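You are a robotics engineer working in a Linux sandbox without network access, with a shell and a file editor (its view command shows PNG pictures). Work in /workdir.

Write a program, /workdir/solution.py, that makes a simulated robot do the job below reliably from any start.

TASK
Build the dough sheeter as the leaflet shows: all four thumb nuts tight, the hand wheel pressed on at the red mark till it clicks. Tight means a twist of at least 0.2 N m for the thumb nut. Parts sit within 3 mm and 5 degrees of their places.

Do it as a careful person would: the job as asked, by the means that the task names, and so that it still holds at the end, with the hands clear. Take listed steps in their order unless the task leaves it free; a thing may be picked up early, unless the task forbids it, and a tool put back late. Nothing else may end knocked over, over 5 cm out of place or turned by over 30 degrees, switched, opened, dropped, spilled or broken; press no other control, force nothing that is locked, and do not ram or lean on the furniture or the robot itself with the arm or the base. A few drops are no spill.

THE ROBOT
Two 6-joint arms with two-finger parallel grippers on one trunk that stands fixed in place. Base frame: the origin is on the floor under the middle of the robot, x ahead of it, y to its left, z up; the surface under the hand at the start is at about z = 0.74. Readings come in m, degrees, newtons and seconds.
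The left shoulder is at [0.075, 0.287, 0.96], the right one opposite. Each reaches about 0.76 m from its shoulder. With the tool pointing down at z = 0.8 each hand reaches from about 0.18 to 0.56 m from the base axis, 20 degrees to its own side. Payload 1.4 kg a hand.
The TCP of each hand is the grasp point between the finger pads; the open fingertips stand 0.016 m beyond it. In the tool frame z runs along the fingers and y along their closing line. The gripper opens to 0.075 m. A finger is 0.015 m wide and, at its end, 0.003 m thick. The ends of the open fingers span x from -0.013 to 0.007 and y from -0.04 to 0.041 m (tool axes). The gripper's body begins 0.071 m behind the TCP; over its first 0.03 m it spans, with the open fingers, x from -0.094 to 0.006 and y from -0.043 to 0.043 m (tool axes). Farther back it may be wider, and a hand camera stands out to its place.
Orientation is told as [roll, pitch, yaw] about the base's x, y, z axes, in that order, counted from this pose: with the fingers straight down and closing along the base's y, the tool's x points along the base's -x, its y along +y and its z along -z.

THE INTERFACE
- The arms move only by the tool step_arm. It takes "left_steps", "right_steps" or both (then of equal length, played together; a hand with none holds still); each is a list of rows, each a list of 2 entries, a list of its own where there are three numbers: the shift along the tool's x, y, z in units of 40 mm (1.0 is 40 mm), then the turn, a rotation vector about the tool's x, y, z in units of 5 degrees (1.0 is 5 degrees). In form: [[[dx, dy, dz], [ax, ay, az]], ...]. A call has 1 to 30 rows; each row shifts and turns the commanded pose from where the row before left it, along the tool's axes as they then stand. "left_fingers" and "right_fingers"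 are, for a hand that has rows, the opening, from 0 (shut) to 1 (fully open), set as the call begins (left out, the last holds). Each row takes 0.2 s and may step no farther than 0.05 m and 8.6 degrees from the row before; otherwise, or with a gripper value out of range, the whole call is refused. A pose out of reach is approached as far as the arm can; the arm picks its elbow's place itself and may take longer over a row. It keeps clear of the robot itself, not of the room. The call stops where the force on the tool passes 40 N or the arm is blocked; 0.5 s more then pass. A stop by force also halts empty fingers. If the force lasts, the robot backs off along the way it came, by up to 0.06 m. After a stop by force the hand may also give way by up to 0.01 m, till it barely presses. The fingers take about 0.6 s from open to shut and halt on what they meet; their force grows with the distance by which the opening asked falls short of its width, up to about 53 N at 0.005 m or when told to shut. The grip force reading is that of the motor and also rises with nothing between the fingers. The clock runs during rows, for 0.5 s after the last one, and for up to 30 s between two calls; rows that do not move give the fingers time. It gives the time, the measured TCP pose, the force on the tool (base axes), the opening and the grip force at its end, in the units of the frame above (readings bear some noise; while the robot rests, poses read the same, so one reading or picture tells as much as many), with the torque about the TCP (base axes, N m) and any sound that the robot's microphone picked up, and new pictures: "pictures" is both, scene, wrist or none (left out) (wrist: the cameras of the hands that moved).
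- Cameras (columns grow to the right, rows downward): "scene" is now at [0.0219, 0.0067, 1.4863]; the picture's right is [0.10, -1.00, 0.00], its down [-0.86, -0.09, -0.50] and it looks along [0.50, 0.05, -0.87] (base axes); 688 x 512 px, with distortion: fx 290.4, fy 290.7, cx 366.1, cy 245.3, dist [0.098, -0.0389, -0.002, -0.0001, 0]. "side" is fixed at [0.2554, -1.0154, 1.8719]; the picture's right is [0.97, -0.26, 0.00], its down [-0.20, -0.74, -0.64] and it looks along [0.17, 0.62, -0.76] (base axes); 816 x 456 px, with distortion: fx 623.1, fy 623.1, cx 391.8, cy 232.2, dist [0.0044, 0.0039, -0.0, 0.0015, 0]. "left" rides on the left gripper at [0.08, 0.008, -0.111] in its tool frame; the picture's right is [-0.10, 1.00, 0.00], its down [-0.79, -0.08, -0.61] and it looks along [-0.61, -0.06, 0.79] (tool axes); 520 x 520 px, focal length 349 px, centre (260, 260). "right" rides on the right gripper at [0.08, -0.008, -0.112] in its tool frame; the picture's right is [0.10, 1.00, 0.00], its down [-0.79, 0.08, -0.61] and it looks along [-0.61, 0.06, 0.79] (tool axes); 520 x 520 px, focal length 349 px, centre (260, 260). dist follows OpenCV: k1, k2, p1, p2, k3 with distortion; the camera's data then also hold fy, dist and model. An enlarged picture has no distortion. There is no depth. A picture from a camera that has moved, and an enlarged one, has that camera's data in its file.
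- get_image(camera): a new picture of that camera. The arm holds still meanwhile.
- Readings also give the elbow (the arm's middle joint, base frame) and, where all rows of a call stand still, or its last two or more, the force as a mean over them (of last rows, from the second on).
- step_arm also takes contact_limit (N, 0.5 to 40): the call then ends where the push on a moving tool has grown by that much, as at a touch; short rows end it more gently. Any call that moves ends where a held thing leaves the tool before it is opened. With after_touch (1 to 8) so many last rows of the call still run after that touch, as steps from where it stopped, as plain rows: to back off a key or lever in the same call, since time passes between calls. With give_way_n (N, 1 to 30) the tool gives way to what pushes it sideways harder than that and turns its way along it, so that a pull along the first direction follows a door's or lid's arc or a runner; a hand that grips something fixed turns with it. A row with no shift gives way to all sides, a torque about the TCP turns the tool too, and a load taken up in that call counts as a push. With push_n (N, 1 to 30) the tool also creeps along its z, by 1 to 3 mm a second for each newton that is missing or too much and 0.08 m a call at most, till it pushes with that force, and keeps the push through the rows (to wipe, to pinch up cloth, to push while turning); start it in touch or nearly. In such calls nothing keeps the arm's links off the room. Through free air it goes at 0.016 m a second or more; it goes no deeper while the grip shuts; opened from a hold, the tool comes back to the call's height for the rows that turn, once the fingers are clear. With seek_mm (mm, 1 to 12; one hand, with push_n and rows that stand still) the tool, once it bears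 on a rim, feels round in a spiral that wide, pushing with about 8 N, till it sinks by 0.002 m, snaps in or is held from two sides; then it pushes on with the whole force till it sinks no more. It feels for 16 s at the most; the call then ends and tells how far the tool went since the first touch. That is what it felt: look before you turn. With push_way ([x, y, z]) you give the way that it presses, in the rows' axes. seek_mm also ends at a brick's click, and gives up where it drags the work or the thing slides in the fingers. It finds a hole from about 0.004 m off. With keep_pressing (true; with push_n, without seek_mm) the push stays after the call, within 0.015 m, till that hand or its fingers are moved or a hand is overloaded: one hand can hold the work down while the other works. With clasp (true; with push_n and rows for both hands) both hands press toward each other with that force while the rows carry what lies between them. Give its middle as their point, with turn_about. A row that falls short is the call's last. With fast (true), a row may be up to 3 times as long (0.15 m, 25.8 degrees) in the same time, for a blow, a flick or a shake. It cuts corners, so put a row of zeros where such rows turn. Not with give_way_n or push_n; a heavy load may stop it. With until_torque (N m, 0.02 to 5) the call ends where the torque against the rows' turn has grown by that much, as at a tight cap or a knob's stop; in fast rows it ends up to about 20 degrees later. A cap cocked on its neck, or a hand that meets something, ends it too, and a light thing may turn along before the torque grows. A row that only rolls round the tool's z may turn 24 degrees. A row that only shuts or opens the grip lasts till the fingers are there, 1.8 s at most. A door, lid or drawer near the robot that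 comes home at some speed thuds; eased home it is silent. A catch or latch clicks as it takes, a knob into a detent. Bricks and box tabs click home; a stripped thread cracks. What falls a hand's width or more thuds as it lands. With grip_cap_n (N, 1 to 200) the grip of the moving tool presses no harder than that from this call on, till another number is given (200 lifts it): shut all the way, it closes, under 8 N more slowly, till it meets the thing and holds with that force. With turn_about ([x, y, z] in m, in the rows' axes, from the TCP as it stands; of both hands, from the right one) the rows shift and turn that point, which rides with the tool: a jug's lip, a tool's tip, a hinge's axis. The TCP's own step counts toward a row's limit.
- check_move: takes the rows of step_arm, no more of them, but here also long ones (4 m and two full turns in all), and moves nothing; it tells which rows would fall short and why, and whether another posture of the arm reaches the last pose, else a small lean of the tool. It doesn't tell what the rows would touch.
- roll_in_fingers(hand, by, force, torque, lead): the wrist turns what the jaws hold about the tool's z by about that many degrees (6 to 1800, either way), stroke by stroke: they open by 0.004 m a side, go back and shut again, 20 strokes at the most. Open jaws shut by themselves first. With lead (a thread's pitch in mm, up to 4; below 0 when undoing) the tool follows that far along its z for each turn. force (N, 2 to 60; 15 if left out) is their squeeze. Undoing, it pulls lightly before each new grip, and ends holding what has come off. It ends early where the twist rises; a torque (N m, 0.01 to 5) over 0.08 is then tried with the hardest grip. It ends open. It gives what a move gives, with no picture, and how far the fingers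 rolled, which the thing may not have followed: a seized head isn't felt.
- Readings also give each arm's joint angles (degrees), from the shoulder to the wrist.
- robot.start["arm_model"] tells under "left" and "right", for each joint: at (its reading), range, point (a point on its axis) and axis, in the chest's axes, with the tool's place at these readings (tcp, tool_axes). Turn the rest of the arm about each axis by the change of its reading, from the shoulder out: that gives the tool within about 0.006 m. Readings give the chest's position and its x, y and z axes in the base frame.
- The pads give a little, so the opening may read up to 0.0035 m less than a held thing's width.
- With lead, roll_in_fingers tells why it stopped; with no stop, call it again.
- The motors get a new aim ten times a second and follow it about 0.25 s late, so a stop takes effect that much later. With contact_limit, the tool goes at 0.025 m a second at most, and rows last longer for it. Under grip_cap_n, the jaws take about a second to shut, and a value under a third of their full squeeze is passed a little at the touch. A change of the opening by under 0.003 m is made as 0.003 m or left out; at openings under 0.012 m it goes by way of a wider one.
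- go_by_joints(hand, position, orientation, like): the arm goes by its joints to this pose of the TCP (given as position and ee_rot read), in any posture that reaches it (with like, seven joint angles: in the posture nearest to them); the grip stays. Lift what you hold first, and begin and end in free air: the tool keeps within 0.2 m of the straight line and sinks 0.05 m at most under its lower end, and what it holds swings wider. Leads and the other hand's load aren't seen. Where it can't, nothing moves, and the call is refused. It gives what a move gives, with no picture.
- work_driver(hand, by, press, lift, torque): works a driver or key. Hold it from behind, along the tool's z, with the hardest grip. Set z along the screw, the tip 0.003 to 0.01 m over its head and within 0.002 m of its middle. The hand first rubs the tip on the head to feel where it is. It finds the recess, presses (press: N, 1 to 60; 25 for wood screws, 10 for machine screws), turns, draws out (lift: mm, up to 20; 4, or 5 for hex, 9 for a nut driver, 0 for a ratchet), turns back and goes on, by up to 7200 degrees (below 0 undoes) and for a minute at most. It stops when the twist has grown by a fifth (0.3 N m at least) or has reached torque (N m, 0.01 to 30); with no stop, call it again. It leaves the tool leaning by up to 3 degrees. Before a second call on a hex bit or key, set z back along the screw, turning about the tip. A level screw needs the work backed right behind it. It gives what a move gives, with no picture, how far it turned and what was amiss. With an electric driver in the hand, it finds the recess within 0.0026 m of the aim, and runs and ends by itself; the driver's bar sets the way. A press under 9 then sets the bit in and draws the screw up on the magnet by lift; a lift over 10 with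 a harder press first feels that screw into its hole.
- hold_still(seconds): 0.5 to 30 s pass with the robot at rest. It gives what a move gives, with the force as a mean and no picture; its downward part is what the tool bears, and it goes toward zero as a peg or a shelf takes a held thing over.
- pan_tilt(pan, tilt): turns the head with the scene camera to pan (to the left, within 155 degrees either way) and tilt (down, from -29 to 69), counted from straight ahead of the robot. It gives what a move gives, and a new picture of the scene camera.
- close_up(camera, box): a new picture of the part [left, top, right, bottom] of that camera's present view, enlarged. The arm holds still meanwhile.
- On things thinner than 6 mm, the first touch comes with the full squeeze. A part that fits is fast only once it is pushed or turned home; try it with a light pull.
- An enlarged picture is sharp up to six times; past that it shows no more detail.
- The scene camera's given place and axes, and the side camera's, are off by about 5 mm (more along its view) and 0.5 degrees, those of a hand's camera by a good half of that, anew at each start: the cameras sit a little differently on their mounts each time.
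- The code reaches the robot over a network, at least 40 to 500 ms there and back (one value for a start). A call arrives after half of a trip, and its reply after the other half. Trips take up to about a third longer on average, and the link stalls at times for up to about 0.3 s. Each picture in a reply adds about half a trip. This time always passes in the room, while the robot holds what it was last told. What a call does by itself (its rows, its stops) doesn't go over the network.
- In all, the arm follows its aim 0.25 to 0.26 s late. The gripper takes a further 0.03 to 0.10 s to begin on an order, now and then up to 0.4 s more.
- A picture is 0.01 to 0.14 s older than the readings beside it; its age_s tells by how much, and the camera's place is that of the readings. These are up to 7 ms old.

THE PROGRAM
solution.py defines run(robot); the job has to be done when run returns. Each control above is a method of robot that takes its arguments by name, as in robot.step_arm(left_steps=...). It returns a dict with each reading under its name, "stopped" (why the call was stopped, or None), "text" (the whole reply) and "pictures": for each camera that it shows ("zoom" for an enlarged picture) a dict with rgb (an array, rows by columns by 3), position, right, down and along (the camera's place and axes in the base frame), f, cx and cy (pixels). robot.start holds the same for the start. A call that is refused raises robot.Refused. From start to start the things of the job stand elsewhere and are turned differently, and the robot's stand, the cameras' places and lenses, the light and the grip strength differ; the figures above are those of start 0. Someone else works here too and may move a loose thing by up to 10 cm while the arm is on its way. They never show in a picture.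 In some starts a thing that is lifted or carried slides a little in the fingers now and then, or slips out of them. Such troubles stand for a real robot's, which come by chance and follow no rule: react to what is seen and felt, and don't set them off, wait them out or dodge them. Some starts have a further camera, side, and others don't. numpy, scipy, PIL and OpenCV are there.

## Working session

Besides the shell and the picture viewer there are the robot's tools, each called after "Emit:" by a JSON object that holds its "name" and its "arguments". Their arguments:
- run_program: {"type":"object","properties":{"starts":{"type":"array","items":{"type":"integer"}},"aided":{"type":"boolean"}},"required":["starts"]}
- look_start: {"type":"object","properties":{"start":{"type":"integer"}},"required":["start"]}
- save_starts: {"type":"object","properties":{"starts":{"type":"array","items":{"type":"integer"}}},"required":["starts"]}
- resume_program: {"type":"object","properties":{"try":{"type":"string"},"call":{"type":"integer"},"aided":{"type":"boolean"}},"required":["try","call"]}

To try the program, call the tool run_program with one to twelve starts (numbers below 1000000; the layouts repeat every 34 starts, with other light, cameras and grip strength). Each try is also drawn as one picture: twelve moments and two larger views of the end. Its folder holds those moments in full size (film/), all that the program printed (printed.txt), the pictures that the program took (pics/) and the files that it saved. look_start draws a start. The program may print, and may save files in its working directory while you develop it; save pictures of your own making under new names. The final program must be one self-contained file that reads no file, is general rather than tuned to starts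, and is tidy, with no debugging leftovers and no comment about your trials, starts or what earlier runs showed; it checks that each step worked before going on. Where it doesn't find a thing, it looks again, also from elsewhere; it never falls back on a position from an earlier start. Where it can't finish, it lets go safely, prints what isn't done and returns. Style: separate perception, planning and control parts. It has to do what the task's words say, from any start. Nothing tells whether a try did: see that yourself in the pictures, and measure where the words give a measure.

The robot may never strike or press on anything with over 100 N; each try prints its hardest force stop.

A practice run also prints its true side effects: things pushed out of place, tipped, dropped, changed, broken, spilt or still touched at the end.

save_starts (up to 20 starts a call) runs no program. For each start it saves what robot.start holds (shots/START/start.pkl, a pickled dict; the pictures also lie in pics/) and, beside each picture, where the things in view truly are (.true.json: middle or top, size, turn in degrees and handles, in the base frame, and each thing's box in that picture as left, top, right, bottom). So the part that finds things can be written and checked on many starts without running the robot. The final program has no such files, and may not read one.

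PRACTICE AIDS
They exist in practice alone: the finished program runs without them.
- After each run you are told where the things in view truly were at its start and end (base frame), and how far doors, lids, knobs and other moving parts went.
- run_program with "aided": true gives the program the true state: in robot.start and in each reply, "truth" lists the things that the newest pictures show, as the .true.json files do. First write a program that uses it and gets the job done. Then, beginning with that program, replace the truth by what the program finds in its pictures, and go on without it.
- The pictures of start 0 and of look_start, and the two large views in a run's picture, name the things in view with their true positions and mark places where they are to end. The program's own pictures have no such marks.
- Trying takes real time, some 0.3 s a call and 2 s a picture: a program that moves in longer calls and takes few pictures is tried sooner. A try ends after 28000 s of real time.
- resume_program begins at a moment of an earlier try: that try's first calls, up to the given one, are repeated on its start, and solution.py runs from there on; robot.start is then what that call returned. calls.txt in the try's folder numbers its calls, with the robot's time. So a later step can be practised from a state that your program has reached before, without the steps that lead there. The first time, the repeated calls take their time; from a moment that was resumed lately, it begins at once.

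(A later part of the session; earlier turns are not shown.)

```bash
cd /workdir; cat src/j_steps.py; cat dev/harness.py dev/main_dev.py dev/main_noscrew.py dev/mk.sh dev/build.py
```

```text
# ======================================================================================
# The job
# ======================================================================================

SEATED_TORQUE, LEAST_TORQUE, TIGHT_TORQUE, TIGHTENING_STEP = 0.13, 0.25, 0.4, 5 * DEG
SHAFT_END = 19 * MM
MOST_MOVES, MOST_SETBACKS, EASY_PULL = 30, 7, 4
PECK, PECK_GAP = 10 * MM, 3.5 * MM
PECK_SPOTS = [[(0, 0)] + [(1.8 * MM, a) for a in (0, 180, 60, 240, 120, 300)],
              [(3.3 * MM, a) for a in (0, 180, 30, 210, 150, 330, 60, 240, 120, 300, 90, 270)],
              [(1.6 * MM, a) for a in (30, 210, 150, 330, 90, 270)]]


class Job(Workshop):
    """The steps of the leaflet, and what is done when one of them goes wrong."""

    def peck_around(self, arm, way, spots):
        """From just short of where the held part met something, tries the tool at spots across way; tells if it went in."""
        start = arm.pose[:3, 3]
        for k, spot in enumerate(spots):
            aside = spot - arm.pose[:3, 3]
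            arm.peck(way, PECK * (k > 0), aside - (aside @ way) * way, PECK)
            if (arm.pose[:3, 3] - start) @ way > (PECK + PECK_GAP) / 2 + 0.5 * MM:
                return True
        arm.nudge(-PECK / 2 * way, 2)
        return False

    def work_in(self, arm, goal, way, meets, stop):
        """Brings the held part along way till it is short of goal by stop; its counterpart begins short of goal by meets.

        Gives the goal, put right across way by where the part has gone in.
        """
        def miss():
            return (arm.pose @ arm.grip - goal)[:3, 3]

        def is_in():
            return -miss() @ way < (meets + stop) / 2

        for spots in PECK_SPOTS:
            self.align(arm, shifted(goal, -(meets + 4 * MM) * way))
            arm.glide(shifted(goal, -stop * way) @ inverse(arm.grip), 0.15, contact_limit=15)
            view = self.look(arm)
            if not is_in():
                ray = unit((arm.pose @ arm.grip - view.pose)[:3, 3])
                deeper = np.clip(-miss() @ way - meets + 0.5 * MM, -2 * MM, 2 * MM) / max(ray @ way, 0.6)
                middle, across = arm.pose[:3, 3] - miss() - deeper * ray, unit(ray - (ray @ way) * way)
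                arm.settle(shifted(arm.pose, -PECK_GAP * way), 0.8 * MM, 2)
                if not self.peck_around(arm, way, [middle + radius * rot_of(angle * DEG * way) @ across for radius, angle in spots]):
                    continue
                self.look(arm)
            if is_in():
                return shifted(goal, miss() - (miss() @ way) * way)
            arm.glide(shifted(arm.pose, -PECK * way))
        raise Setback('the part does not go in')

    def lower_onto(self, arm, seat, leg):
        """Lowers the held part onto its studs or pins, or into its notches."""
        part = arm.part
        top = {'board': PIN_TOP, 'plain': 68, 'drive': 112}.get(part.kind, STUD_TOP)
        meets = self.world.base.at[2] + top * MM - leg.goal[2, 3]
        self.travel(arm, arm.model.joints_for(shifted(leg.goal, seat.entry) @ inverse(arm.grip))[0])
        if seat.entry[2] > meets + 0.02:
            self.look(arm)
            arm.glide(shifted(leg.goal, (meets + 8 * MM) * UP) @ inverse(arm.grip))
        first, *deeper = [h for h in (meets - 11 * MM, meets - 45 * MM) if h > leg.drop + 4 * MM] + [leg.drop]
        goal = self.work_in(arm, leg.goal, -UP, meets, first)
        for stop in deeper:
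            for _ in range(3):
                stopped = arm.glide(shifted(goal, stop * UP) @ inverse(arm.grip), 0.15, contact_limit=15)
                self.look(arm)
                if not stopped and (arm.pose @ arm.grip - goal)[2, 3] < stop + 5 * MM:
                    break
        self.let_go(arm, min(self.world.base.pose @ seat.poses, key=lambda pose: gap_between(pose, goal)[1]), 'mounted')
        self.lift(arm)
        if self.look(arm).shares.get(part, 0) < FOUND_SHARE:
            self.check_seated(part)

    def check_seated(self, part):
        """Has the head take a look at a part that was let go over its seat."""
        for arm in self.arms.values():
            self.park(arm)
        view = self.head_view(part.at, 0.21)
        if place_camera(view, self.world.standing(), (), HeadEye.DOUBT) and view.shares.get(part, 1) < FOUND_SHARE:
            part.state = 'lost'
            raise Setback('the part is not in its seat')

    def tighten(self, arm, nut, angle):
        """With the hardest grip, turns a nut on by small steps, by that angle at most; gives the twist that it took."""
        arm.set_opening(0)
        torques = [0.0]
        while len(torques) * TIGHTENING_STEP < angle and np.mean(torques[-2:]) < TIGHT_TORQUE:
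            if len(torques) > 3 and max(torques) < SEATED_TORQUE:
                break
            arm.turn_about(nut.at, -TIGHTENING_STEP)
            torques.append(arm.reads('torque')[2])
        arm.set_opening(NUT_OPENING)
        return np.convolve(torques, (0.5, 0.5)).max()

    def screw_down(self, nut, seat):
        """Runs a nut that sits on its stud down with a light grip, stroke by stroke, and tightens it."""
        top = (self.world.base.pose @ seat.poses[0])[:3, 3]
        stroke = plan_stroke(self.planner(nut), top, self.busy)
        if stroke is None:
            raise Setback('no hand can turn the nut')
        arm = self.use(stroke.hand)

        def arc(first, last, sink=0.0):
            angles = span(first, last, 20 * DEG)
            return np.array([frame(nut.at - sink * k / (len(angles) - 1) * UP, rot_z(-a)) @ stroke.start for k, a in enumerate(angles)])

        for pose in arc(stroke.angle, 0)[[0, -1]]:
            self.hover(arm, pose, (0.025, 0.015), NUT_OPENING)
            self.look(arm)
        arm.glide(arc(0, 0)[0], 0.2)
        self.look(arm)
        arm.settle(arc(0, 0)[0], 0.7 * MM, 2)
        descent, run, twists = THREAD_PITCH * stroke.angle / (2 * np.pi), top[2] - nut.at[2], []
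        while run < 1.6 * THREAD_LENGTH:
            sink = np.clip(THREAD_LENGTH - run, 0, descent)
            stopped = arm.twirl(arc(0, stroke.angle, sink), NUT_PINCH)
            if stopped or arm.reads('grasp_force') < 5:
                raise Setback(stopped or 'the fingers miss the nut')
            nut.pose, run = shifted(nut.pose, -sink * UP), run + descent
            seated = arm.reads('torque')[2] > SEATED_TORQUE or run > 1.1 * THREAD_LENGTH
            arm.twirl(arc(stroke.angle, 0), NUT_OPENING)
            if seated and run > 0.7 * THREAD_LENGTH:
                arm.settle(arc(0, 0)[0], 0.7 * MM, 2)
                twists.append(self.tighten(arm, nut, min(stroke.angle, 50 * DEG)))
                if twists[-1] > 0.85 * TIGHT_TORQUE or sum(twist > LEAST_TORQUE for twist in twists) > 1:
                    nut.pose = frame(top - THREAD_LENGTH * UP, nut.pose[:3, :3])
                    self.lift(arm)
                    return self.look(arm)
                arm.settle(arc(0, 0)[0], 0.7 * MM, 3)
        raise Setback('the nut does not get tight')

    def press_on(self, arm, seat, leg):
        """Slides the held wheel onto the shaft and presses till it clicks."""
        entry = self.world.base.pose[:3, :3] @ seat.entry
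        way = -unit(entry)
        self.travel(arm, arm.model.joints_for(shifted(leg.goal, entry) @ inverse(arm.grip))[0])
        goal = self.work_in(arm, leg.goal, way, SHAFT_END, 7 * MM)
        self.link.heard = ''
        for _ in range(3):
            arm.glide(goal @ inverse(arm.grip), 0.1)
            pushes = 0
            while pushes < 20 and not self.link.heard:
                pushes += 1
                if arm.nudge(2 * MM * way, rests=1):
                    pushes = 0
                    break
            if pushes:
                arm.nudge(-2 * MM * way, pushes)
            if self.link.heard:
                break
        else:
            raise Setback('the wheel does not click')
        self.look(arm)
        arm.settle(goal @ inverse(arm.grip), 0.7 * MM, 2)
        self.let_go(arm, leg.goal, 'mounted', FINGER_GAP)
        arm.glide(shifted(arm.pose, -0.035 * way))
        self.look(arm)

    def carry_out(self, part, leg, seat):
        """Takes a part and brings it where the leg ends."""
        arm = self.use(leg.hand)
        try:
            if not self.take(arm, part, leg):
                return
            if not leg.final:
                self.put_down(arm, leg.goal)
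            elif seat.kind == 'wheel':
                self.press_on(arm, seat, arm.leg)
            else:
                self.lower_onto(arm, seat, arm.leg)
        except Setback:
            if part.state != 'lost':
                part.failures.append(leg)
            raise

    def free(self, part):
        """Draws a part that no hand can take to where one can, or first moves away a loose part that is in the way."""
        pull = plan_pull(self.planner(part))
        if pull is None or pull.cost > EASY_PULL:
            move = plan_clearing(self.world, self.models, part, pull.cost if pull else np.inf)
            if move:
                return self.carry_out(*move, None)
        if pull is None:
            raise Setback('no hand gets at the part')
        self.drag(part, pull)

    def advance(self, seat):
        """Brings a part one leg nearer to its seat; one that has fallen goes first."""
        parts = self.world.of_kind(seat.kind, 'loose')
        parts = [part for part in parts if part.askew] or parts
        if not parts:
            raise Setback('the part is not to be seen')
        legs = [(part, leg) for part in parts for leg in [self.planner(part).next_leg(seat)] if leg]
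        if legs:
            self.carry_out(*min(legs, key=lambda pair: pair[1].cost), seat)
        elif any(np.isfinite(self.planner(parts[0]).mounts(hand, seat)[0]).any() for hand in SIDE):
            self.free(min(parts, key=lambda part: min(np.linalg.norm(part.at - arm_root(hand)) for hand in SIDE)))
        else:
            raise Setback('no hand gets at the seat')

    def withdraw(self):
        """Puts back what a hand still holds and takes the hands clear."""
        for arm in self.arms.values():
            if arm.part:
                self.lift(arm)
                self.put_down(arm, arm.leg.lying)
            elif not self.is_parked(arm):
                if arm.opening > 3 * MM and arm.reads('grasp_force') > 10:
                    arm.set_opening(arm.opening + FINGER_GAP)
                self.lift(arm)
            self.park(arm)

    def complete(self, seat):
        """Does one step of the leaflet, with fresh looks and new tries where it goes wrong; tells if it is done."""
        before, setbacks, upset = self.world.assembly(), 0, False
        for _ in range(MOST_MOVES):
            try:
                if upset:
                    self.withdraw()
                    self.survey(seat if len(self.world.assembly()) == len(before) else None)
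                    upset = False
                placed = [part for part in self.world.assembly() if part not in before]
                if not placed:
                    self.advance(seat)
                    continue
                if seat.kind == 'nut':
                    self.screw_down(placed[0], seat)
                return True
            except Setback as setback:
                print(f'{seat.name}: {setback}')
                setbacks, upset = setbacks + 1, True
                if setbacks > MOST_SETBACKS:
                    break
        return False

    def prepare(self):
        """Finds the base and all parts; what the head does not find is looked for with the hands."""
        self.clear_view()
        self.survey()
        if self.world.unseen():
            self.survey()
        if not self.world.of_kind('base'):
            raise Setback('the base is not to be seen')
        for kind, count in self.world.unseen().items():
            for _ in range(count):
                self.world.add(kind, self.world.base.pose).state = 'lost'
        if self.world.lost():
            self.survey()

    def finish(self):
        """Leaves the hands empty and clear."""
        for _ in range(3):
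            try:
                return self.withdraw()
            except Setback as setback:
                print(f'taking the hands clear: {setback}')


def run(robot):
    job, steps = Job(robot), leaflet_steps()
    undone = list(steps)
    try:
        job.prepare()
        for seat in steps:
            if job.complete(seat):
                undone = [other for other in undone if other is not seat]
            elif seat.kind != 'nut':
                break
    except Setback as setback:
        print(setback)
    job.finish()
    print('Not done: ' + ', '.join(seat.name for seat in undone) if undone else 'The sheeter is built.')
import os
os.environ['OMP_NUM_THREADS']=os.environ['OPENBLAS_NUM_THREADS']='1'
from core import *
import core, traceback
cv2.setNumThreads(1)
LOG=open('log.txt','a',buffering=1); N=dict(calls=0,looks=0)
TRUTH=[]
def log(*a): print(*a,file=LOG)
def f(v,k=1,n=1): return '['+' '.join('%.*f'%(n,x*k) for x in np.ravel(v))+']'
def tw(t): return f(t[:3],1e3)+f(t[3:],1/DEG)
SEEN={}
def watch(T):
    for name in {t['name'] for t in T}:
        new=[t for t in T if t['name']==name]; old=SEEN.setdefault(name,[]); left=list(range(len(old))); rest=[]
        for t in new:
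            k=min(left,key=lambda k:np.linalg.norm(np.subtract(old[k]['centre'],t['centre'])),default=None)
            if k is not None and np.linalg.norm(np.subtract(old[k]['centre'],t['centre']))<0.0025: left.remove(k)
            else: rest.append(t)
        for t in rest:
            k=min(left,key=lambda k:np.linalg.norm(np.subtract(old[k]['centre'],t['centre'])),default=None)
            if k is None or len(old)<KIT.get(KIND.get(name),1): old.append(t); continue
            left.remove(k); w=N.get('job'); held=w and any(a.part and a.part.kind==KIND.get(name) for a in w.arms.values())
            if not held: log('   MOVED',name,f(old[k]['centre'],1e3,0),'->',f(t['centre'],1e3,0),'yaw',old[k]['yaw'],t['yaw'],'tilt',t.get('tilt'))
            old[k]=t
_call=Link.call
def call(self,control,**a):
    t0=time.time()
    try: r=_call(self,control,**a)
    except Setback as e: log('REFUSED',e); raise
    N['calls']+=1
    if r.get('truth') and control=='get_image': TRUTH[:]=r['truth']
    if r.get('truth') and control=='close_up':
        for t in r['truth']: TRUTH[:]=[u for u in TRUTH if u['name']!=t['name'] or np.linalg.norm(np.subtract(u['centre'],t['centre']))>0.004]+[t]
    if r.get('truth'): watch(r['truth'])
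    if control not in('get_image','close_up','pan_tilt'):
        h=a.get('hand') or ('right' if 'right_steps' in a else 'left'); o=' '.join('%s=%s'%('f' if 'fingers' in k else k,round(v*75,1) if 'fingers' in k else v) for k,v in a.items() if 'steps' not in k and v is not None and k!='push_way')
        log('  #%d %.0fs(%.0f) %s n%d'%(N['calls'],r['time_s'],time.time()-t0,h[0],len(a.get(h+'_steps',()))),f(r[h+'_position'],1e3),f(r[h+'_ee_rot']),'F',f(r[h+'_wrist_force'],1,0),'T',f(r[h+'_torque'],1,2),'w%.1f g%.0f'%(r[h+'_gripper_width']*1e3,r[h+'_grasp_force']),o or '',r['stopped'] or '',
            {k:v for k,v in r.items() if not k.startswith(('left_','right_','chest','head','stopped','left joints','right joints')) and k not in('stopped','text','time_s','pictures','truth')} or '')
        open('texts.txt','a').write('#%d %s\n'%(N['calls'],r['text']))
    return r
Link.call=call
_glide=Arm.glide
def glide(self,pose,*a,**k):
    t0=twist_between(self.pose,pose); r=_glide(self,pose,*a,**k); log('     glide',tw(t0),'left',tw(twist_between(self.pose,pose))); return r
Arm.glide=glide
_look=Workshop.look
def look(self,arm,focus=None,*a,**k):
    N['job']=self; p0=arm.pose; g0=arm.grip; f0=focus.pose if focus else None
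    v=_look(self,arm,focus,*a,**k); N['looks']+=1
    s='  look%d %s ok%d tool%s'%(N['looks'],arm.hand[0],v.located,tw(twist_between(p0,arm.pose)))
    if arm.part: s+=' grip%.2f%s'%(v.shares[arm.part],tw(twist_between(g0,arm.grip)))
    if focus: s+=' focus%.2f%s'%(v.shares.get(focus,-1),tw(twist_between(f0,focus.pose)))
    P=arm.part or focus or N.get('last')
    if P is not None and TRUTH and not isinstance(P,dict):
        c=carry(arm.pose@arm.grip if arm.part else P.pose,(P.shape.low+P.shape.high)/2)
        T=[t for t in TRUTH if KIND.get(t['name'])==P.kind]
        if T: t=min(T,key=lambda t:np.linalg.norm(t['centre']-c)); s+=' EST-TRUE%s ray%s'%(f(c-t['centre'],1e3),f(unit(c-v.pose[:3,3]),1,2))+(' tilt%s'%t['tilt'] if t.get('tilt') else '')
    N['last']=P
    if P is not None and not arm.part and not focus: s+=' last%.2f'%v.shares.get(P,-1)
    s+=' B%.2f'%v.base_share
    log(s,'low:',' '.join('%s%.2f'%(p.kind[:3],x) for p,x in v.shares.items() if x<0.5))
    B=[p.body for p in self.world.standing()]; H=[(arm.part.shape,v.pose@inverse(arm.eye.mount)@arm.grip)] if arm.part else []
    im=draw(v,B,H); im=draw(v,H,(),im=im,col=(255,0,255)) if H else im
    os.makedirs('ov',exist_ok=True); cv2.imwrite('ov/%03d.jpg'%N['looks'],im[...,::-1])
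    if N.get('second'):
        u=N.pop('second'); im=draw(u,B,H); im=draw(u,H,B,im=im,col=(255,0,255)); im[cv2.resize(u.blind.astype(np.uint8),None,fx=2,fy=2)>0]//=2; cv2.imwrite('ov/h%03d.jpg'%N['looks'],im[...,::-1])
    return v
Workshop.look=look
_hv=Workshop.head_view
def hv(self,p,half):
    v=_hv(self,p,half)
    if half<0.25: N['second']=v
    return v
Workshop.head_view=hv
_lt=Hunt.look_through
def lt(self,survey):
    t0=time.time(); N['hunts']=N.get('hunts',0)+1
    if len(self.surveys)==0: self.tag=N['hunts']; self.hints=[g.pose for g in self.guesses]
    _lt(self,survey)
    T=[t for t in TRUTH if KIND.get(t['name'])==self.kind]
    def near(g):
        if not T: return ''
        c=self.middle(g.pose); t=min(T,key=lambda t:np.linalg.norm(t['centre']-c)); return ' EST-TRUE%s tilt%s'%(f(c-t['centre'],1e3),t.get('tilt'))
    log('  HUNT%d %s views%d %.0fs found%d'%(self.tag,self.kind,len(self.surveys),time.time()-t0,self.found()))
    for g in self.guesses[:3]: log('     %s%.0f'%('*' if g is self.lead() else ' ',g.score),f(g.shares,1,2),f(self.middle(g.pose),1e3,0),'up',f(g.pose[2,:3],1,2),near(g))
    pickle.dump(dict(kind=self.kind,last=self.last,known=[([k for k in SHAPES if SHAPES[k] is s][0],p) for s,p in self.known],hints=self.hints,outline=survey.outline,truth=T,
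        surveys=[[dict(jpg=cv2.imencode('.png',v.rgb)[1],f=v.f,centre=v.centre,pose=v.pose,blind=np.packbits(v.blind)) for v in s.views] for s in self.surveys]),open('hunt%02d.pkl'%self.tag,'wb'))
Hunt.look_through=lt
_learn=ArmModel.learn
def learn(self,q,expected,seen,cov):
    w=N['job']; a=w.arms[self.hand]
    with open('looks.pkl','ab') as fh: pickle.dump((self.hand,q,expected,seen,cov,a.part.kind if a.part else None,a.eye.mount,self.chain(q).tool,N['looks']+1),fh)
    _learn(self,q,expected,seen,cov)
ArmModel.learn=learn
def traced(name):
    C=Workshop if hasattr(Workshop,name) else Job; fn=getattr(C,name)
    def g(self,*a,**k):
        log(name.upper(),*[x.hand if isinstance(x,Arm) else x.kind+f(x.at,1e3,0) if isinstance(x,Part) else x.name if isinstance(x,Seat) else 'cost%.1f drop%.0f final%d grasp%s'%(x.cost,x.drop*1e3,x.final,f(x.grasp.pose[:3,3],1e3,0)+f(x.grasp.pose[:3,2],1,2)) if isinstance(x,Leg) else 'pull %s cost%.1f %dN way%s z%s'%(x.hand,x.cost,x.press,f(x.way,1e3,0),f(x.start[:3,2],1,2)) if isinstance(x,Pull) else '' for x in a])
        try: return fn(self,*a,**k)
        except Setback as e: log('SETBACK in',name,e); raise
    setattr(C,name,g)
for n in ('take','put_down','lower_onto','complete','calibrate','drag','screw_down','press_on','withdraw','survey','hunt','check_seated','free','peck_around'):
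    if hasattr(Job,n): traced(n)
def save(w,tag):
    st=dict(outline=w.world.outline,parts=[(p.kind,p.pose,p.state) for p in w.world.parts],N={k:v for k,v in N.items() if k not in('last','job','second')},head=w.head,
        arms={h:(a.model.errors,a.model.covariance,a.eye.told,a.eye.mount,a.calibrated,w.world.parts.index(a.part) if a.part else None,a.grip) for h,a in w.arms.items()},legs={h:a.leg and (tuple(a.leg._replace(grasp=tuple(a.leg.grasp)))) for h,a in w.arms.items()})
    st['head']=(w.head.whole.__dict__,w.head.error); pickle.dump(st,open('ck_%s.pkl'%tag,'wb')); log('CHECKPOINT',tag,'call',N['calls'])
def load(robot,path):
    st=pickle.load(open(path,'rb')); N.update(st['N'])
    s0=pickle.load(open('/workdir/shots/0/start.pkl','rb'))
    class R0: start=s0
    w=Job(R0); w.link.robot=robot
    w.link.reading=robot.start if 'left_position' in robot.start else None
    if w.link.reading is None: w.link.call('hold_still',seconds=0.5)
    w.world.outline=st['outline']; w.head.whole=View.__new__(View); w.head.whole.__dict__,w.head.error=st['head']
    for k,p,s in st['parts']: w.world.add(k,p).state=s
    for h,a in w.arms.items():
        a.model.errors,a.model.covariance,a.eye.told,a.eye.mount,a.calibrated,i,a.grip=st['arms'][h]; a.part=None if i is None else w.world.parts[i]
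        l=st.get('legs',{}).get(h)
        if l: a.leg=Leg(*l); a.leg=a.leg._replace(grasp=Grasp(*a.leg.grasp))
    return w
def snap(w,name,at=None,half=0.16):
    whole=View(w.link.call('get_image',camera='scene')['pictures']['scene']); at=w.world.base.at+[0,0,.05] if at is None else at
    hf=half*whole.f/0.8*whole.size/whole.size[0]*1.3; m=whole.project(at)
    z=w.link.call('close_up',camera='scene',box=[int(v) for v in np.r_[m-hf,m+hf]])['pictures']['zoom']; cv2.imwrite(name+'.jpg',z['rgb'][...,::-1])

_survey=Workshop.survey
def survey(self,*a):
    _survey(self,*a); log('WORLD missing',self.world.unseen(),[(p.kind[:3],p.state[0],f(p.at,1e3,0)) for p in self.world.parts if p.state!='mounted'])
Workshop.survey=survey
def play(w,first=0,last=18):
    t0=time.time()
    for i,st in list(enumerate(leaflet_steps()))[first:last]:
        save(w,i)
        if not w.complete(st): print('FAILED',i,st.name); break
    else: save(w,i+1); print('ALL DONE')
    try: w.withdraw()
    except Setback as e: print('withdraw',e)
    snap(w,'end'); print('calls',N['calls'],'real %.0f s'%(time.time()-t0))
import sys
sys.path.insert(0,'/workdir/dev')
from harness import *
def run(robot):
    w=Job(robot); w.prepare()
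    pickle.dump((w.world.outline,[(p.kind,p.pose) for p in w.world.parts]),open('world.pkl','wb'))
    play(w)
import sys
sys.path.insert(0,'/workdir/dev')
from harness import *
def run(robot):
    Job.screw_down=lambda *a: None
    w=Job(robot); w.prepare()
    pickle.dump((w.world.outline,[(p.kind,p.pose) for p in w.world.parts]),open('world.pkl','wb'))
    play(w)
#!/bin/bash
# mk.sh RUN CK END : resume script
R=$(ls -d /workdir/runs/$1* | head -1)
cat > /workdir/solution.py <<F
import sys
sys.path.insert(0,'/workdir/dev')
from harness import *
def run(robot):
    play(load(robot,'$R/ck_$2.pkl'),$2,$3)
F
echo $(basename $R) $(grep "CHECKPOINT $2 " $R/log.txt | head -1)
import glob
open('/workdir/solution.py','w').write(''.join(open(f).read() for f in sorted(glob.glob('/workdir/src/*.py'))))
```

```bash
cd /workdir; sed -n 255,280p src/g_plan.py; cat src/d_vision.py
```

```text
            if failed.hand == hand:
                costs += 0.5 + 2.5 * (np.abs(self.poses - failed.grasp.pose)[:, :3, :3].max((1, 2)) < 0.15)
        return costs

    def mounts(self, hand, seat):
        """For each grasp, the cost of mounting the part by it, the pose that it gets, and the height to let it go at."""
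        leaning = frames(np.outer(np.tan(np.abs(seat.leans) * DEG), 13 * MM * UP), turns_about(0, seat.leans * DEG))
        goals = (self.world.base.pose @ seat.poses[:, None] @ leaning).reshape(-1, 4, 4)
        poses = goals[:, None] @ self.poses
        costs, drops = self.reach_costs(hand, poses, self.world.base.pose[:3, :3] @ seat.entry), np.zeros(poses.shape[:2])
        costs += np.tile(0.1 * np.abs(seat.leans) + 0.004 * seat.leans ** 2, len(seat.poses))[:, None]
        costs[:, [not grasp.firm for grasp in self.grasps]] = np.inf
        k, g = np.nonzero(np.isfinite(costs))
        crowd, drops[k, g] = self.crowd_costs(hand, poses[k, g], self.widths[g] + RELEASE_GAP, seat.drop)
        costs[k, g] += crowd
        best = costs.argmin(0)
        return costs.min(0), goals[best], drops[best, np.arange(len(best))]

    def free_spots(self):
        """Poses on the table at which the part would lie well clear of other things and of the table's edge."""
        places = [(x, y) for x in np.arange(0.2, 0.66, 0.02) for y in np.arange(-0.5, 0.72, 0.02)
                  if cv2.pointPolygonTest(self.world.outline, (x, y), True) > 0.025 + np.abs(self.part.shape.high[:2]).min()]
        spots = np.array([flat(x, y, yaw) for x, y in places for yaw in np.arange(0, 360, 22.5) * DEG])
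        skin = self.part.shape.sparse_skin
        skin = skin[skin[:, 2] < skin[:, 2].min() + 4 * MM]
        points = skin @ spots[:, :3, :3].transpose(0, 2, 1) + spots[:, None, :3, 3]


# ======================================================================================
# Perception: fitting shapes to the edges in a picture
# ======================================================================================

class View:
    """A picture without distortion; pose is the camera's place as best known (x right, y down, z along)."""

    def __init__(self, picture, pose=None):
        self.rgb = picture['rgb']
        self.f, self.centre = picture['f'], np.array([picture['cx'], picture['cy']]) - 0.5
        self.given = frame(picture['position'], Rotation.from_matrix(
            np.column_stack([picture['right'], picture['down'], picture['along']])).as_matrix())
        self.pose = self.given if pose is None else pose
        self.size = np.array(self.rgb.shape[1::-1])
        self.smooth = cv2.GaussianBlur(self.rgb.astype(np.float32), (0, 0), 0.8)
        self.floor = 0.2 * float(np.percentile(self.smooth[::4, ::4].mean(2), 85)) + 5
        self.blind = np.zeros(self.rgb.shape[:2], bool)
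        self.maps, self.shares = (None, None), {}

    def pixels(self, local):
        return self.centre + self.f * local[..., :2] / np.maximum(local[..., 2:], 1e-3)

    def project(self, points):
        return self.pixels(carry(inverse(self.pose), points))

    def shows(self, pixels, border=3):
        inside = ((pixels >= border) & (pixels < self.size - 1 - border)).all(-1)
        column, row = np.moveaxis(np.clip(np.rint(pixels), 0, self.size - 1).astype(int), -1, 0)
        return inside & ~self.blind[row, column]

    def sample(self, image, pixels):
        pixels = pixels.astype(np.float32)
        return cv2.remap(image, pixels[..., 0], pixels[..., 1], cv2.INTER_LINEAR, borderMode=cv2.BORDER_REPLICATE)

    def visible_edges(self, bodies, others=(), most=900):
        """Edge points, tangents and owners of the bodies, (shape, pose) pairs, that nothing hides."""
        eye, camera = self.pose[:3, 3], inverse(self.pose)
        found = [np.zeros((0, 7))]
        for k, (shape, at) in enumerate(bodies):
            p, t = shape.edges(carry(inverse(at), eye))
            found.append(np.column_stack([carry(at, p), t @ at[:3, :3].T, np.full(len(p), k)]))
        found = np.vstack(found)
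        local = carry(camera, found[:, :3])
        end_on = np.abs((unit(found[:, :3] - eye) * found[:, 3:6]).sum(1)) > 0.97
        found = thinned(found[(local[:, 2] > 0.02) & self.shows(self.pixels(local)) & ~end_on], 2 * most)
        for shape, at in list(bodies) + list(others):
            back = inverse(at)
            found = found[~shape.hides(carry(back, eye), carry(back, found[:, :3]))]
        found = thinned(found, most)
        return found[:, :3], found[:, 3:6], found[:, 6].astype(int)

    def normals(self, local, tangents):
        along = unit(self.pixels(local + 1e-4 * tangents) - self.pixels(local))
        return along[:, ::-1] * (-1, 1)

    def contrast(self, pixels, normals, reach):
        """Relative contrast across each edge at whole-pixel offsets from -reach to reach."""
        offsets = np.arange(-reach - 1, reach + 2)
        line = pixels[:, None] + offsets[None, :, None] * normals[:, None]
        along = (normals[:, ::-1] * (-1, 1))[:, None]
        before, here, after = (self.sample(self.smooth, line + k * along) for k in (-1.5, 0, 1.5))
        mean = (before + here + after) / 3
        across = np.linalg.norm(mean[:, 2:] - mean[:, :-2], axis=2) / 2
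        sideways = np.linalg.norm(after - before, axis=2)[:, 1:-1] / 3
        level = cv2.blur(mean.mean(2), (7, 1))[:, 1:-1] + self.floor
        return np.maximum(across - sideways, 0) / level * self.shows(line[:, 1:-1], 1)

    def match(self, pixels, normals, spread):
        """For each edge point the offset to the most likely edge in the picture, and a weight."""
        reach = int(np.ceil(2.5 * spread)) + 1
        c = self.contrast(pixels, normals, reach)
        left, mid, right = c[:, :-2], c[:, 1:-1], c[:, 2:]
        peak = (mid >= left) & (mid > right) & (mid > 0.02) & (left > 0) & (right > 0)
        offset = np.arange(1 - reach, reach) + 0.5 * (left - right) / np.minimum(left - 2 * mid + right, -1e-9) * peak
        strength = np.minimum(mid / 0.1, 1) * peak
        best = np.argmax(np.sqrt(np.minimum(mid, 0.25)) * strength * np.exp(-0.5 * (offset / spread) ** 2), 1)
        rows = np.arange(len(c))
        return offset[rows, best], strength[rows, best]

    def edge_maps(self, blur):
        """Contrast of the picture across edges of twelve directions, widened by blur pixels."""
        if self.maps[0] != blur:
            dx, dy = (cv2.Sobel(self.smooth, cv2.CV_32F, *d, ksize=3) / 8 for d in ((1, 0), (0, 1)))
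            level = cv2.blur(self.smooth.mean(2), (7, 7)) + self.floor
            xx, xy, yy = (dx * dx).sum(2), (dx * dy).sum(2), (dy * dy).sum(2)
            strength = np.minimum(np.sqrt(xx + yy) / level / 0.12, 1) * ~self.blind
            angle = 0.5 * np.arctan2(2 * xy, xx - yy)
            ways = ((strength * np.exp(3 * np.cos(2 * angle - k * np.pi / 6) - 3)).astype(np.float32) for k in range(12))
            self.maps = blur, np.array([cv2.GaussianBlur(w, (0, 0), blur) - 0.7 * cv2.blur(w, (int(12 * blur) | 1,) * 2)
                                        for w in ways])
        return self.maps[1]

    def slopes(self, local, normals, pivot):
        """How the edge points move across their edges with a twist about pivot (camera axes)."""
        z = local[:, 2:]
        pull = self.f / z * np.column_stack([normals, -(normals * local[:, :2]).sum(1, keepdims=True) / z])
        return np.stack([pull, np.cross(local - pivot, pull)], 1)

    def outline_of(self, bodies, others):
        """Like visible_edges, but edges that fall on each other in the picture count once."""
        points, tangents, owner = self.visible_edges(bodies, others, 1500)
        rows = np.unique(np.rint(self.project(points) / 2.5), axis=0, return_index=True)[1]
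        return points[rows], tangents[rows], owner[rows]

    def agreement(self, bodies, others=(), within=1.5):
        """For each body, how many of its visible edge points lie on an edge of the picture, and how many there are."""
        points, tangents, owner = self.outline_of(bodies, others)
        hits = np.zeros(len(points))
        if len(points):
            local = carry(inverse(self.pose), points)
            offset, weight = self.match(self.pixels(local), self.normals(local, tangents @ self.pose[:3, :3]), within)
            hits = (np.abs(offset) < within) * np.minimum(2 * weight, 1)
        return np.bincount(owner, hits, len(bodies)), np.bincount(owner, minlength=len(bodies))

    def share(self, bodies, others=(), within=1.5):
        hits, counts = self.agreement(bodies, others, within)
        return hits.sum() / (counts.sum() + 5)

    def evidence(self, body, others):
        """Like share, but a body that is mostly hidden cannot come out well."""
        hits, counts = self.agreement([body], others)
        return hits[0] / (max(counts[0], 0.55 * len(self.outline_of([body], ())[0])) + 5)


def thinned(rows, most):
    return rows if len(rows) <= most else rows[np.linspace(0, len(rows) - 1, most).astype(int)]


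def twist_pose(twist):
    return frame(twist[:3], rot_of(twist[3:]))


Fit = collections.namedtuple('Fit', 'motion covariance poses')


def fit_edges(views, bodies, others, pivot, sigma, slack=None, start=None, spreads=(5, 3, 2, 1.3)):
    """Lays the bodies on the edges in the views.

    They move as one group by a twist in the axes of the frame pivot, whose expected sizes (or covariance) sigma gives;
    where slack gives such sizes for each body, each also moves by itself in its own axes. The answer holds the group's
    motion (a pose to apply from the left), the covariance of its twist, and the bodies' poses before that motion.
    """
    sizes = block_diag(*(np.linalg.cholesky(s) if np.ndim(s) == 2 else np.diag(np.maximum(s, 1e-7))
                         for s in [sigma] + list(slack or ())))
    twists = np.zeros(len(sizes))
    if start is not None:
        twists[:6] = start
    normal = np.eye(len(sizes))

    def state():
        own = [at @ twist_pose(twists[6 * k + 6:6 * k + 12]) if slack else at for k, (_, at) in enumerate(bodies)]
        return pivot @ twist_pose(twists[:6]) @ inverse(pivot), own

    def measure(view, points, tangents, owner, spread):
        motion, own = state()
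        to_camera = inverse(view.pose) @ motion
        each = (to_camera @ np.array(own))[owner]
        local = np.einsum('nij,nj->ni', each[:, :3, :3], points) + each[:, :3, 3]
        normals = view.normals(local, np.einsum('nij,nj->ni', each[:, :3, :3], tangents))
        slopes = np.zeros((len(points), len(sizes) // 6, 2, 3))
        group = to_camera @ pivot
        slopes[:, 0] = view.slopes(local, normals, group[:3, 3]) @ view.pose[:3, :3].T @ pivot[:3, :3]
        if slack:
            slopes[np.arange(len(points)), owner + 1] = view.slopes(local, normals, each[:, :3, 3]) @ each[:, :3, :3]
        return (slopes.reshape(len(points), -1) @ sizes, *view.match(view.pixels(local), normals, spread))

    for spread in spreads:
        motion, own = state()
        now = [(shape, motion @ at) for (shape, _), at in zip(bodies, own)]
        back = np.array([inverse(at) for _, at in now])
        seen = []
        for view in views:
            points, tangents, owner = view.visible_edges(now, others)
            if len(points) >= 8:
                seen.append((view, np.einsum('nij,nj->ni', back[owner, :3, :3], points) + back[owner, :3, 3],
                             np.einsum('nij,nj->ni', back[owner, :3, :3], tangents), owner))
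        for _ in range(3 if seen else 0):
            slopes, offset, strength = (np.concatenate(x) for x in zip(*(measure(*one, spread) for one in seen)))
            step = np.zeros(len(sizes))
            for _ in range(3):
                weight = strength / (1 + ((offset - slopes @ step) / (0.7 * spread)) ** 2) ** 2 / (2 + spread ** 2)
                normal = slopes.T @ (slopes * weight[:, None]) + np.eye(len(sizes))
                step = np.linalg.solve(normal, slopes.T @ (weight * offset) - np.linalg.solve(sizes, twists))
            twists += sizes @ step
    motion, own = state()
    return Fit(motion, (sizes @ np.linalg.solve(normal, sizes.T))[:6, :6], own)


def search_twist(view, bodies, others, pivot, twists, blur, keep=3):
    """Of many candidate twists (as in fit_edges), the few distinct ones whose edges fall best on the picture's."""
    points, tangents, _ = view.visible_edges(bodies, others, 300)
    if len(points) < 8:
        return [np.zeros(6)]
    maps = view.edge_maps(blur)
    points, tangents = carry(inverse(pivot), points), tangents @ pivot[:3, :3]
    to_camera = inverse(view.pose) @ pivot
    scores = np.zeros(len(twists))
    turns, group = np.unique(twists[:, 3:], axis=0, return_inverse=True)
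    for k, turn in enumerate(turns):
        rows = np.flatnonzero(group.ravel() == k)
        turned = to_camera @ frame(rot=rot_of(turn))
        local = carry(turned, points)
        normals = view.normals(local, tangents @ turned[:3, :3].T)
        way = np.rint(np.arctan2(normals[:, 1], normals[:, 0]) / np.pi * 12).astype(int) % 12
        pixels = view.pixels(local[None] + (twists[rows, :3] @ to_camera[:3, :3].T)[:, None])
        inside = ((pixels >= 0) & (pixels < view.size - 1)).all(2)
        pixels = np.clip(np.rint(pixels), 0, view.size - 1).astype(int)
        scores[rows] = (maps[way[None], pixels[..., 1], pixels[..., 0]] * inside).mean(1)
    chosen, seen = [], []
    for k in np.argsort(-scores)[:400]:
        pixels = view.pixels(carry(to_camera @ frame(twists[k, :3], rot_of(twists[k, 3:])), points[::8]))
        if all(np.linalg.norm(pixels - other, axis=1).mean() > 3 * blur for other in seen):
            chosen.append(twists[k])
            seen.append(pixels)
            if len(chosen) == keep:
                break
    return chosen


def twist_grid(*spans):
    """All combinations of six spans, each a pair (reach, step) or None."""
    values = [[0.0] if s is None else np.arange(-int(s[0] / s[1]), int(s[0] / s[1]) + 1) * s[1] for s in spans]
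    return np.array(list(itertools.product(*values)))
```

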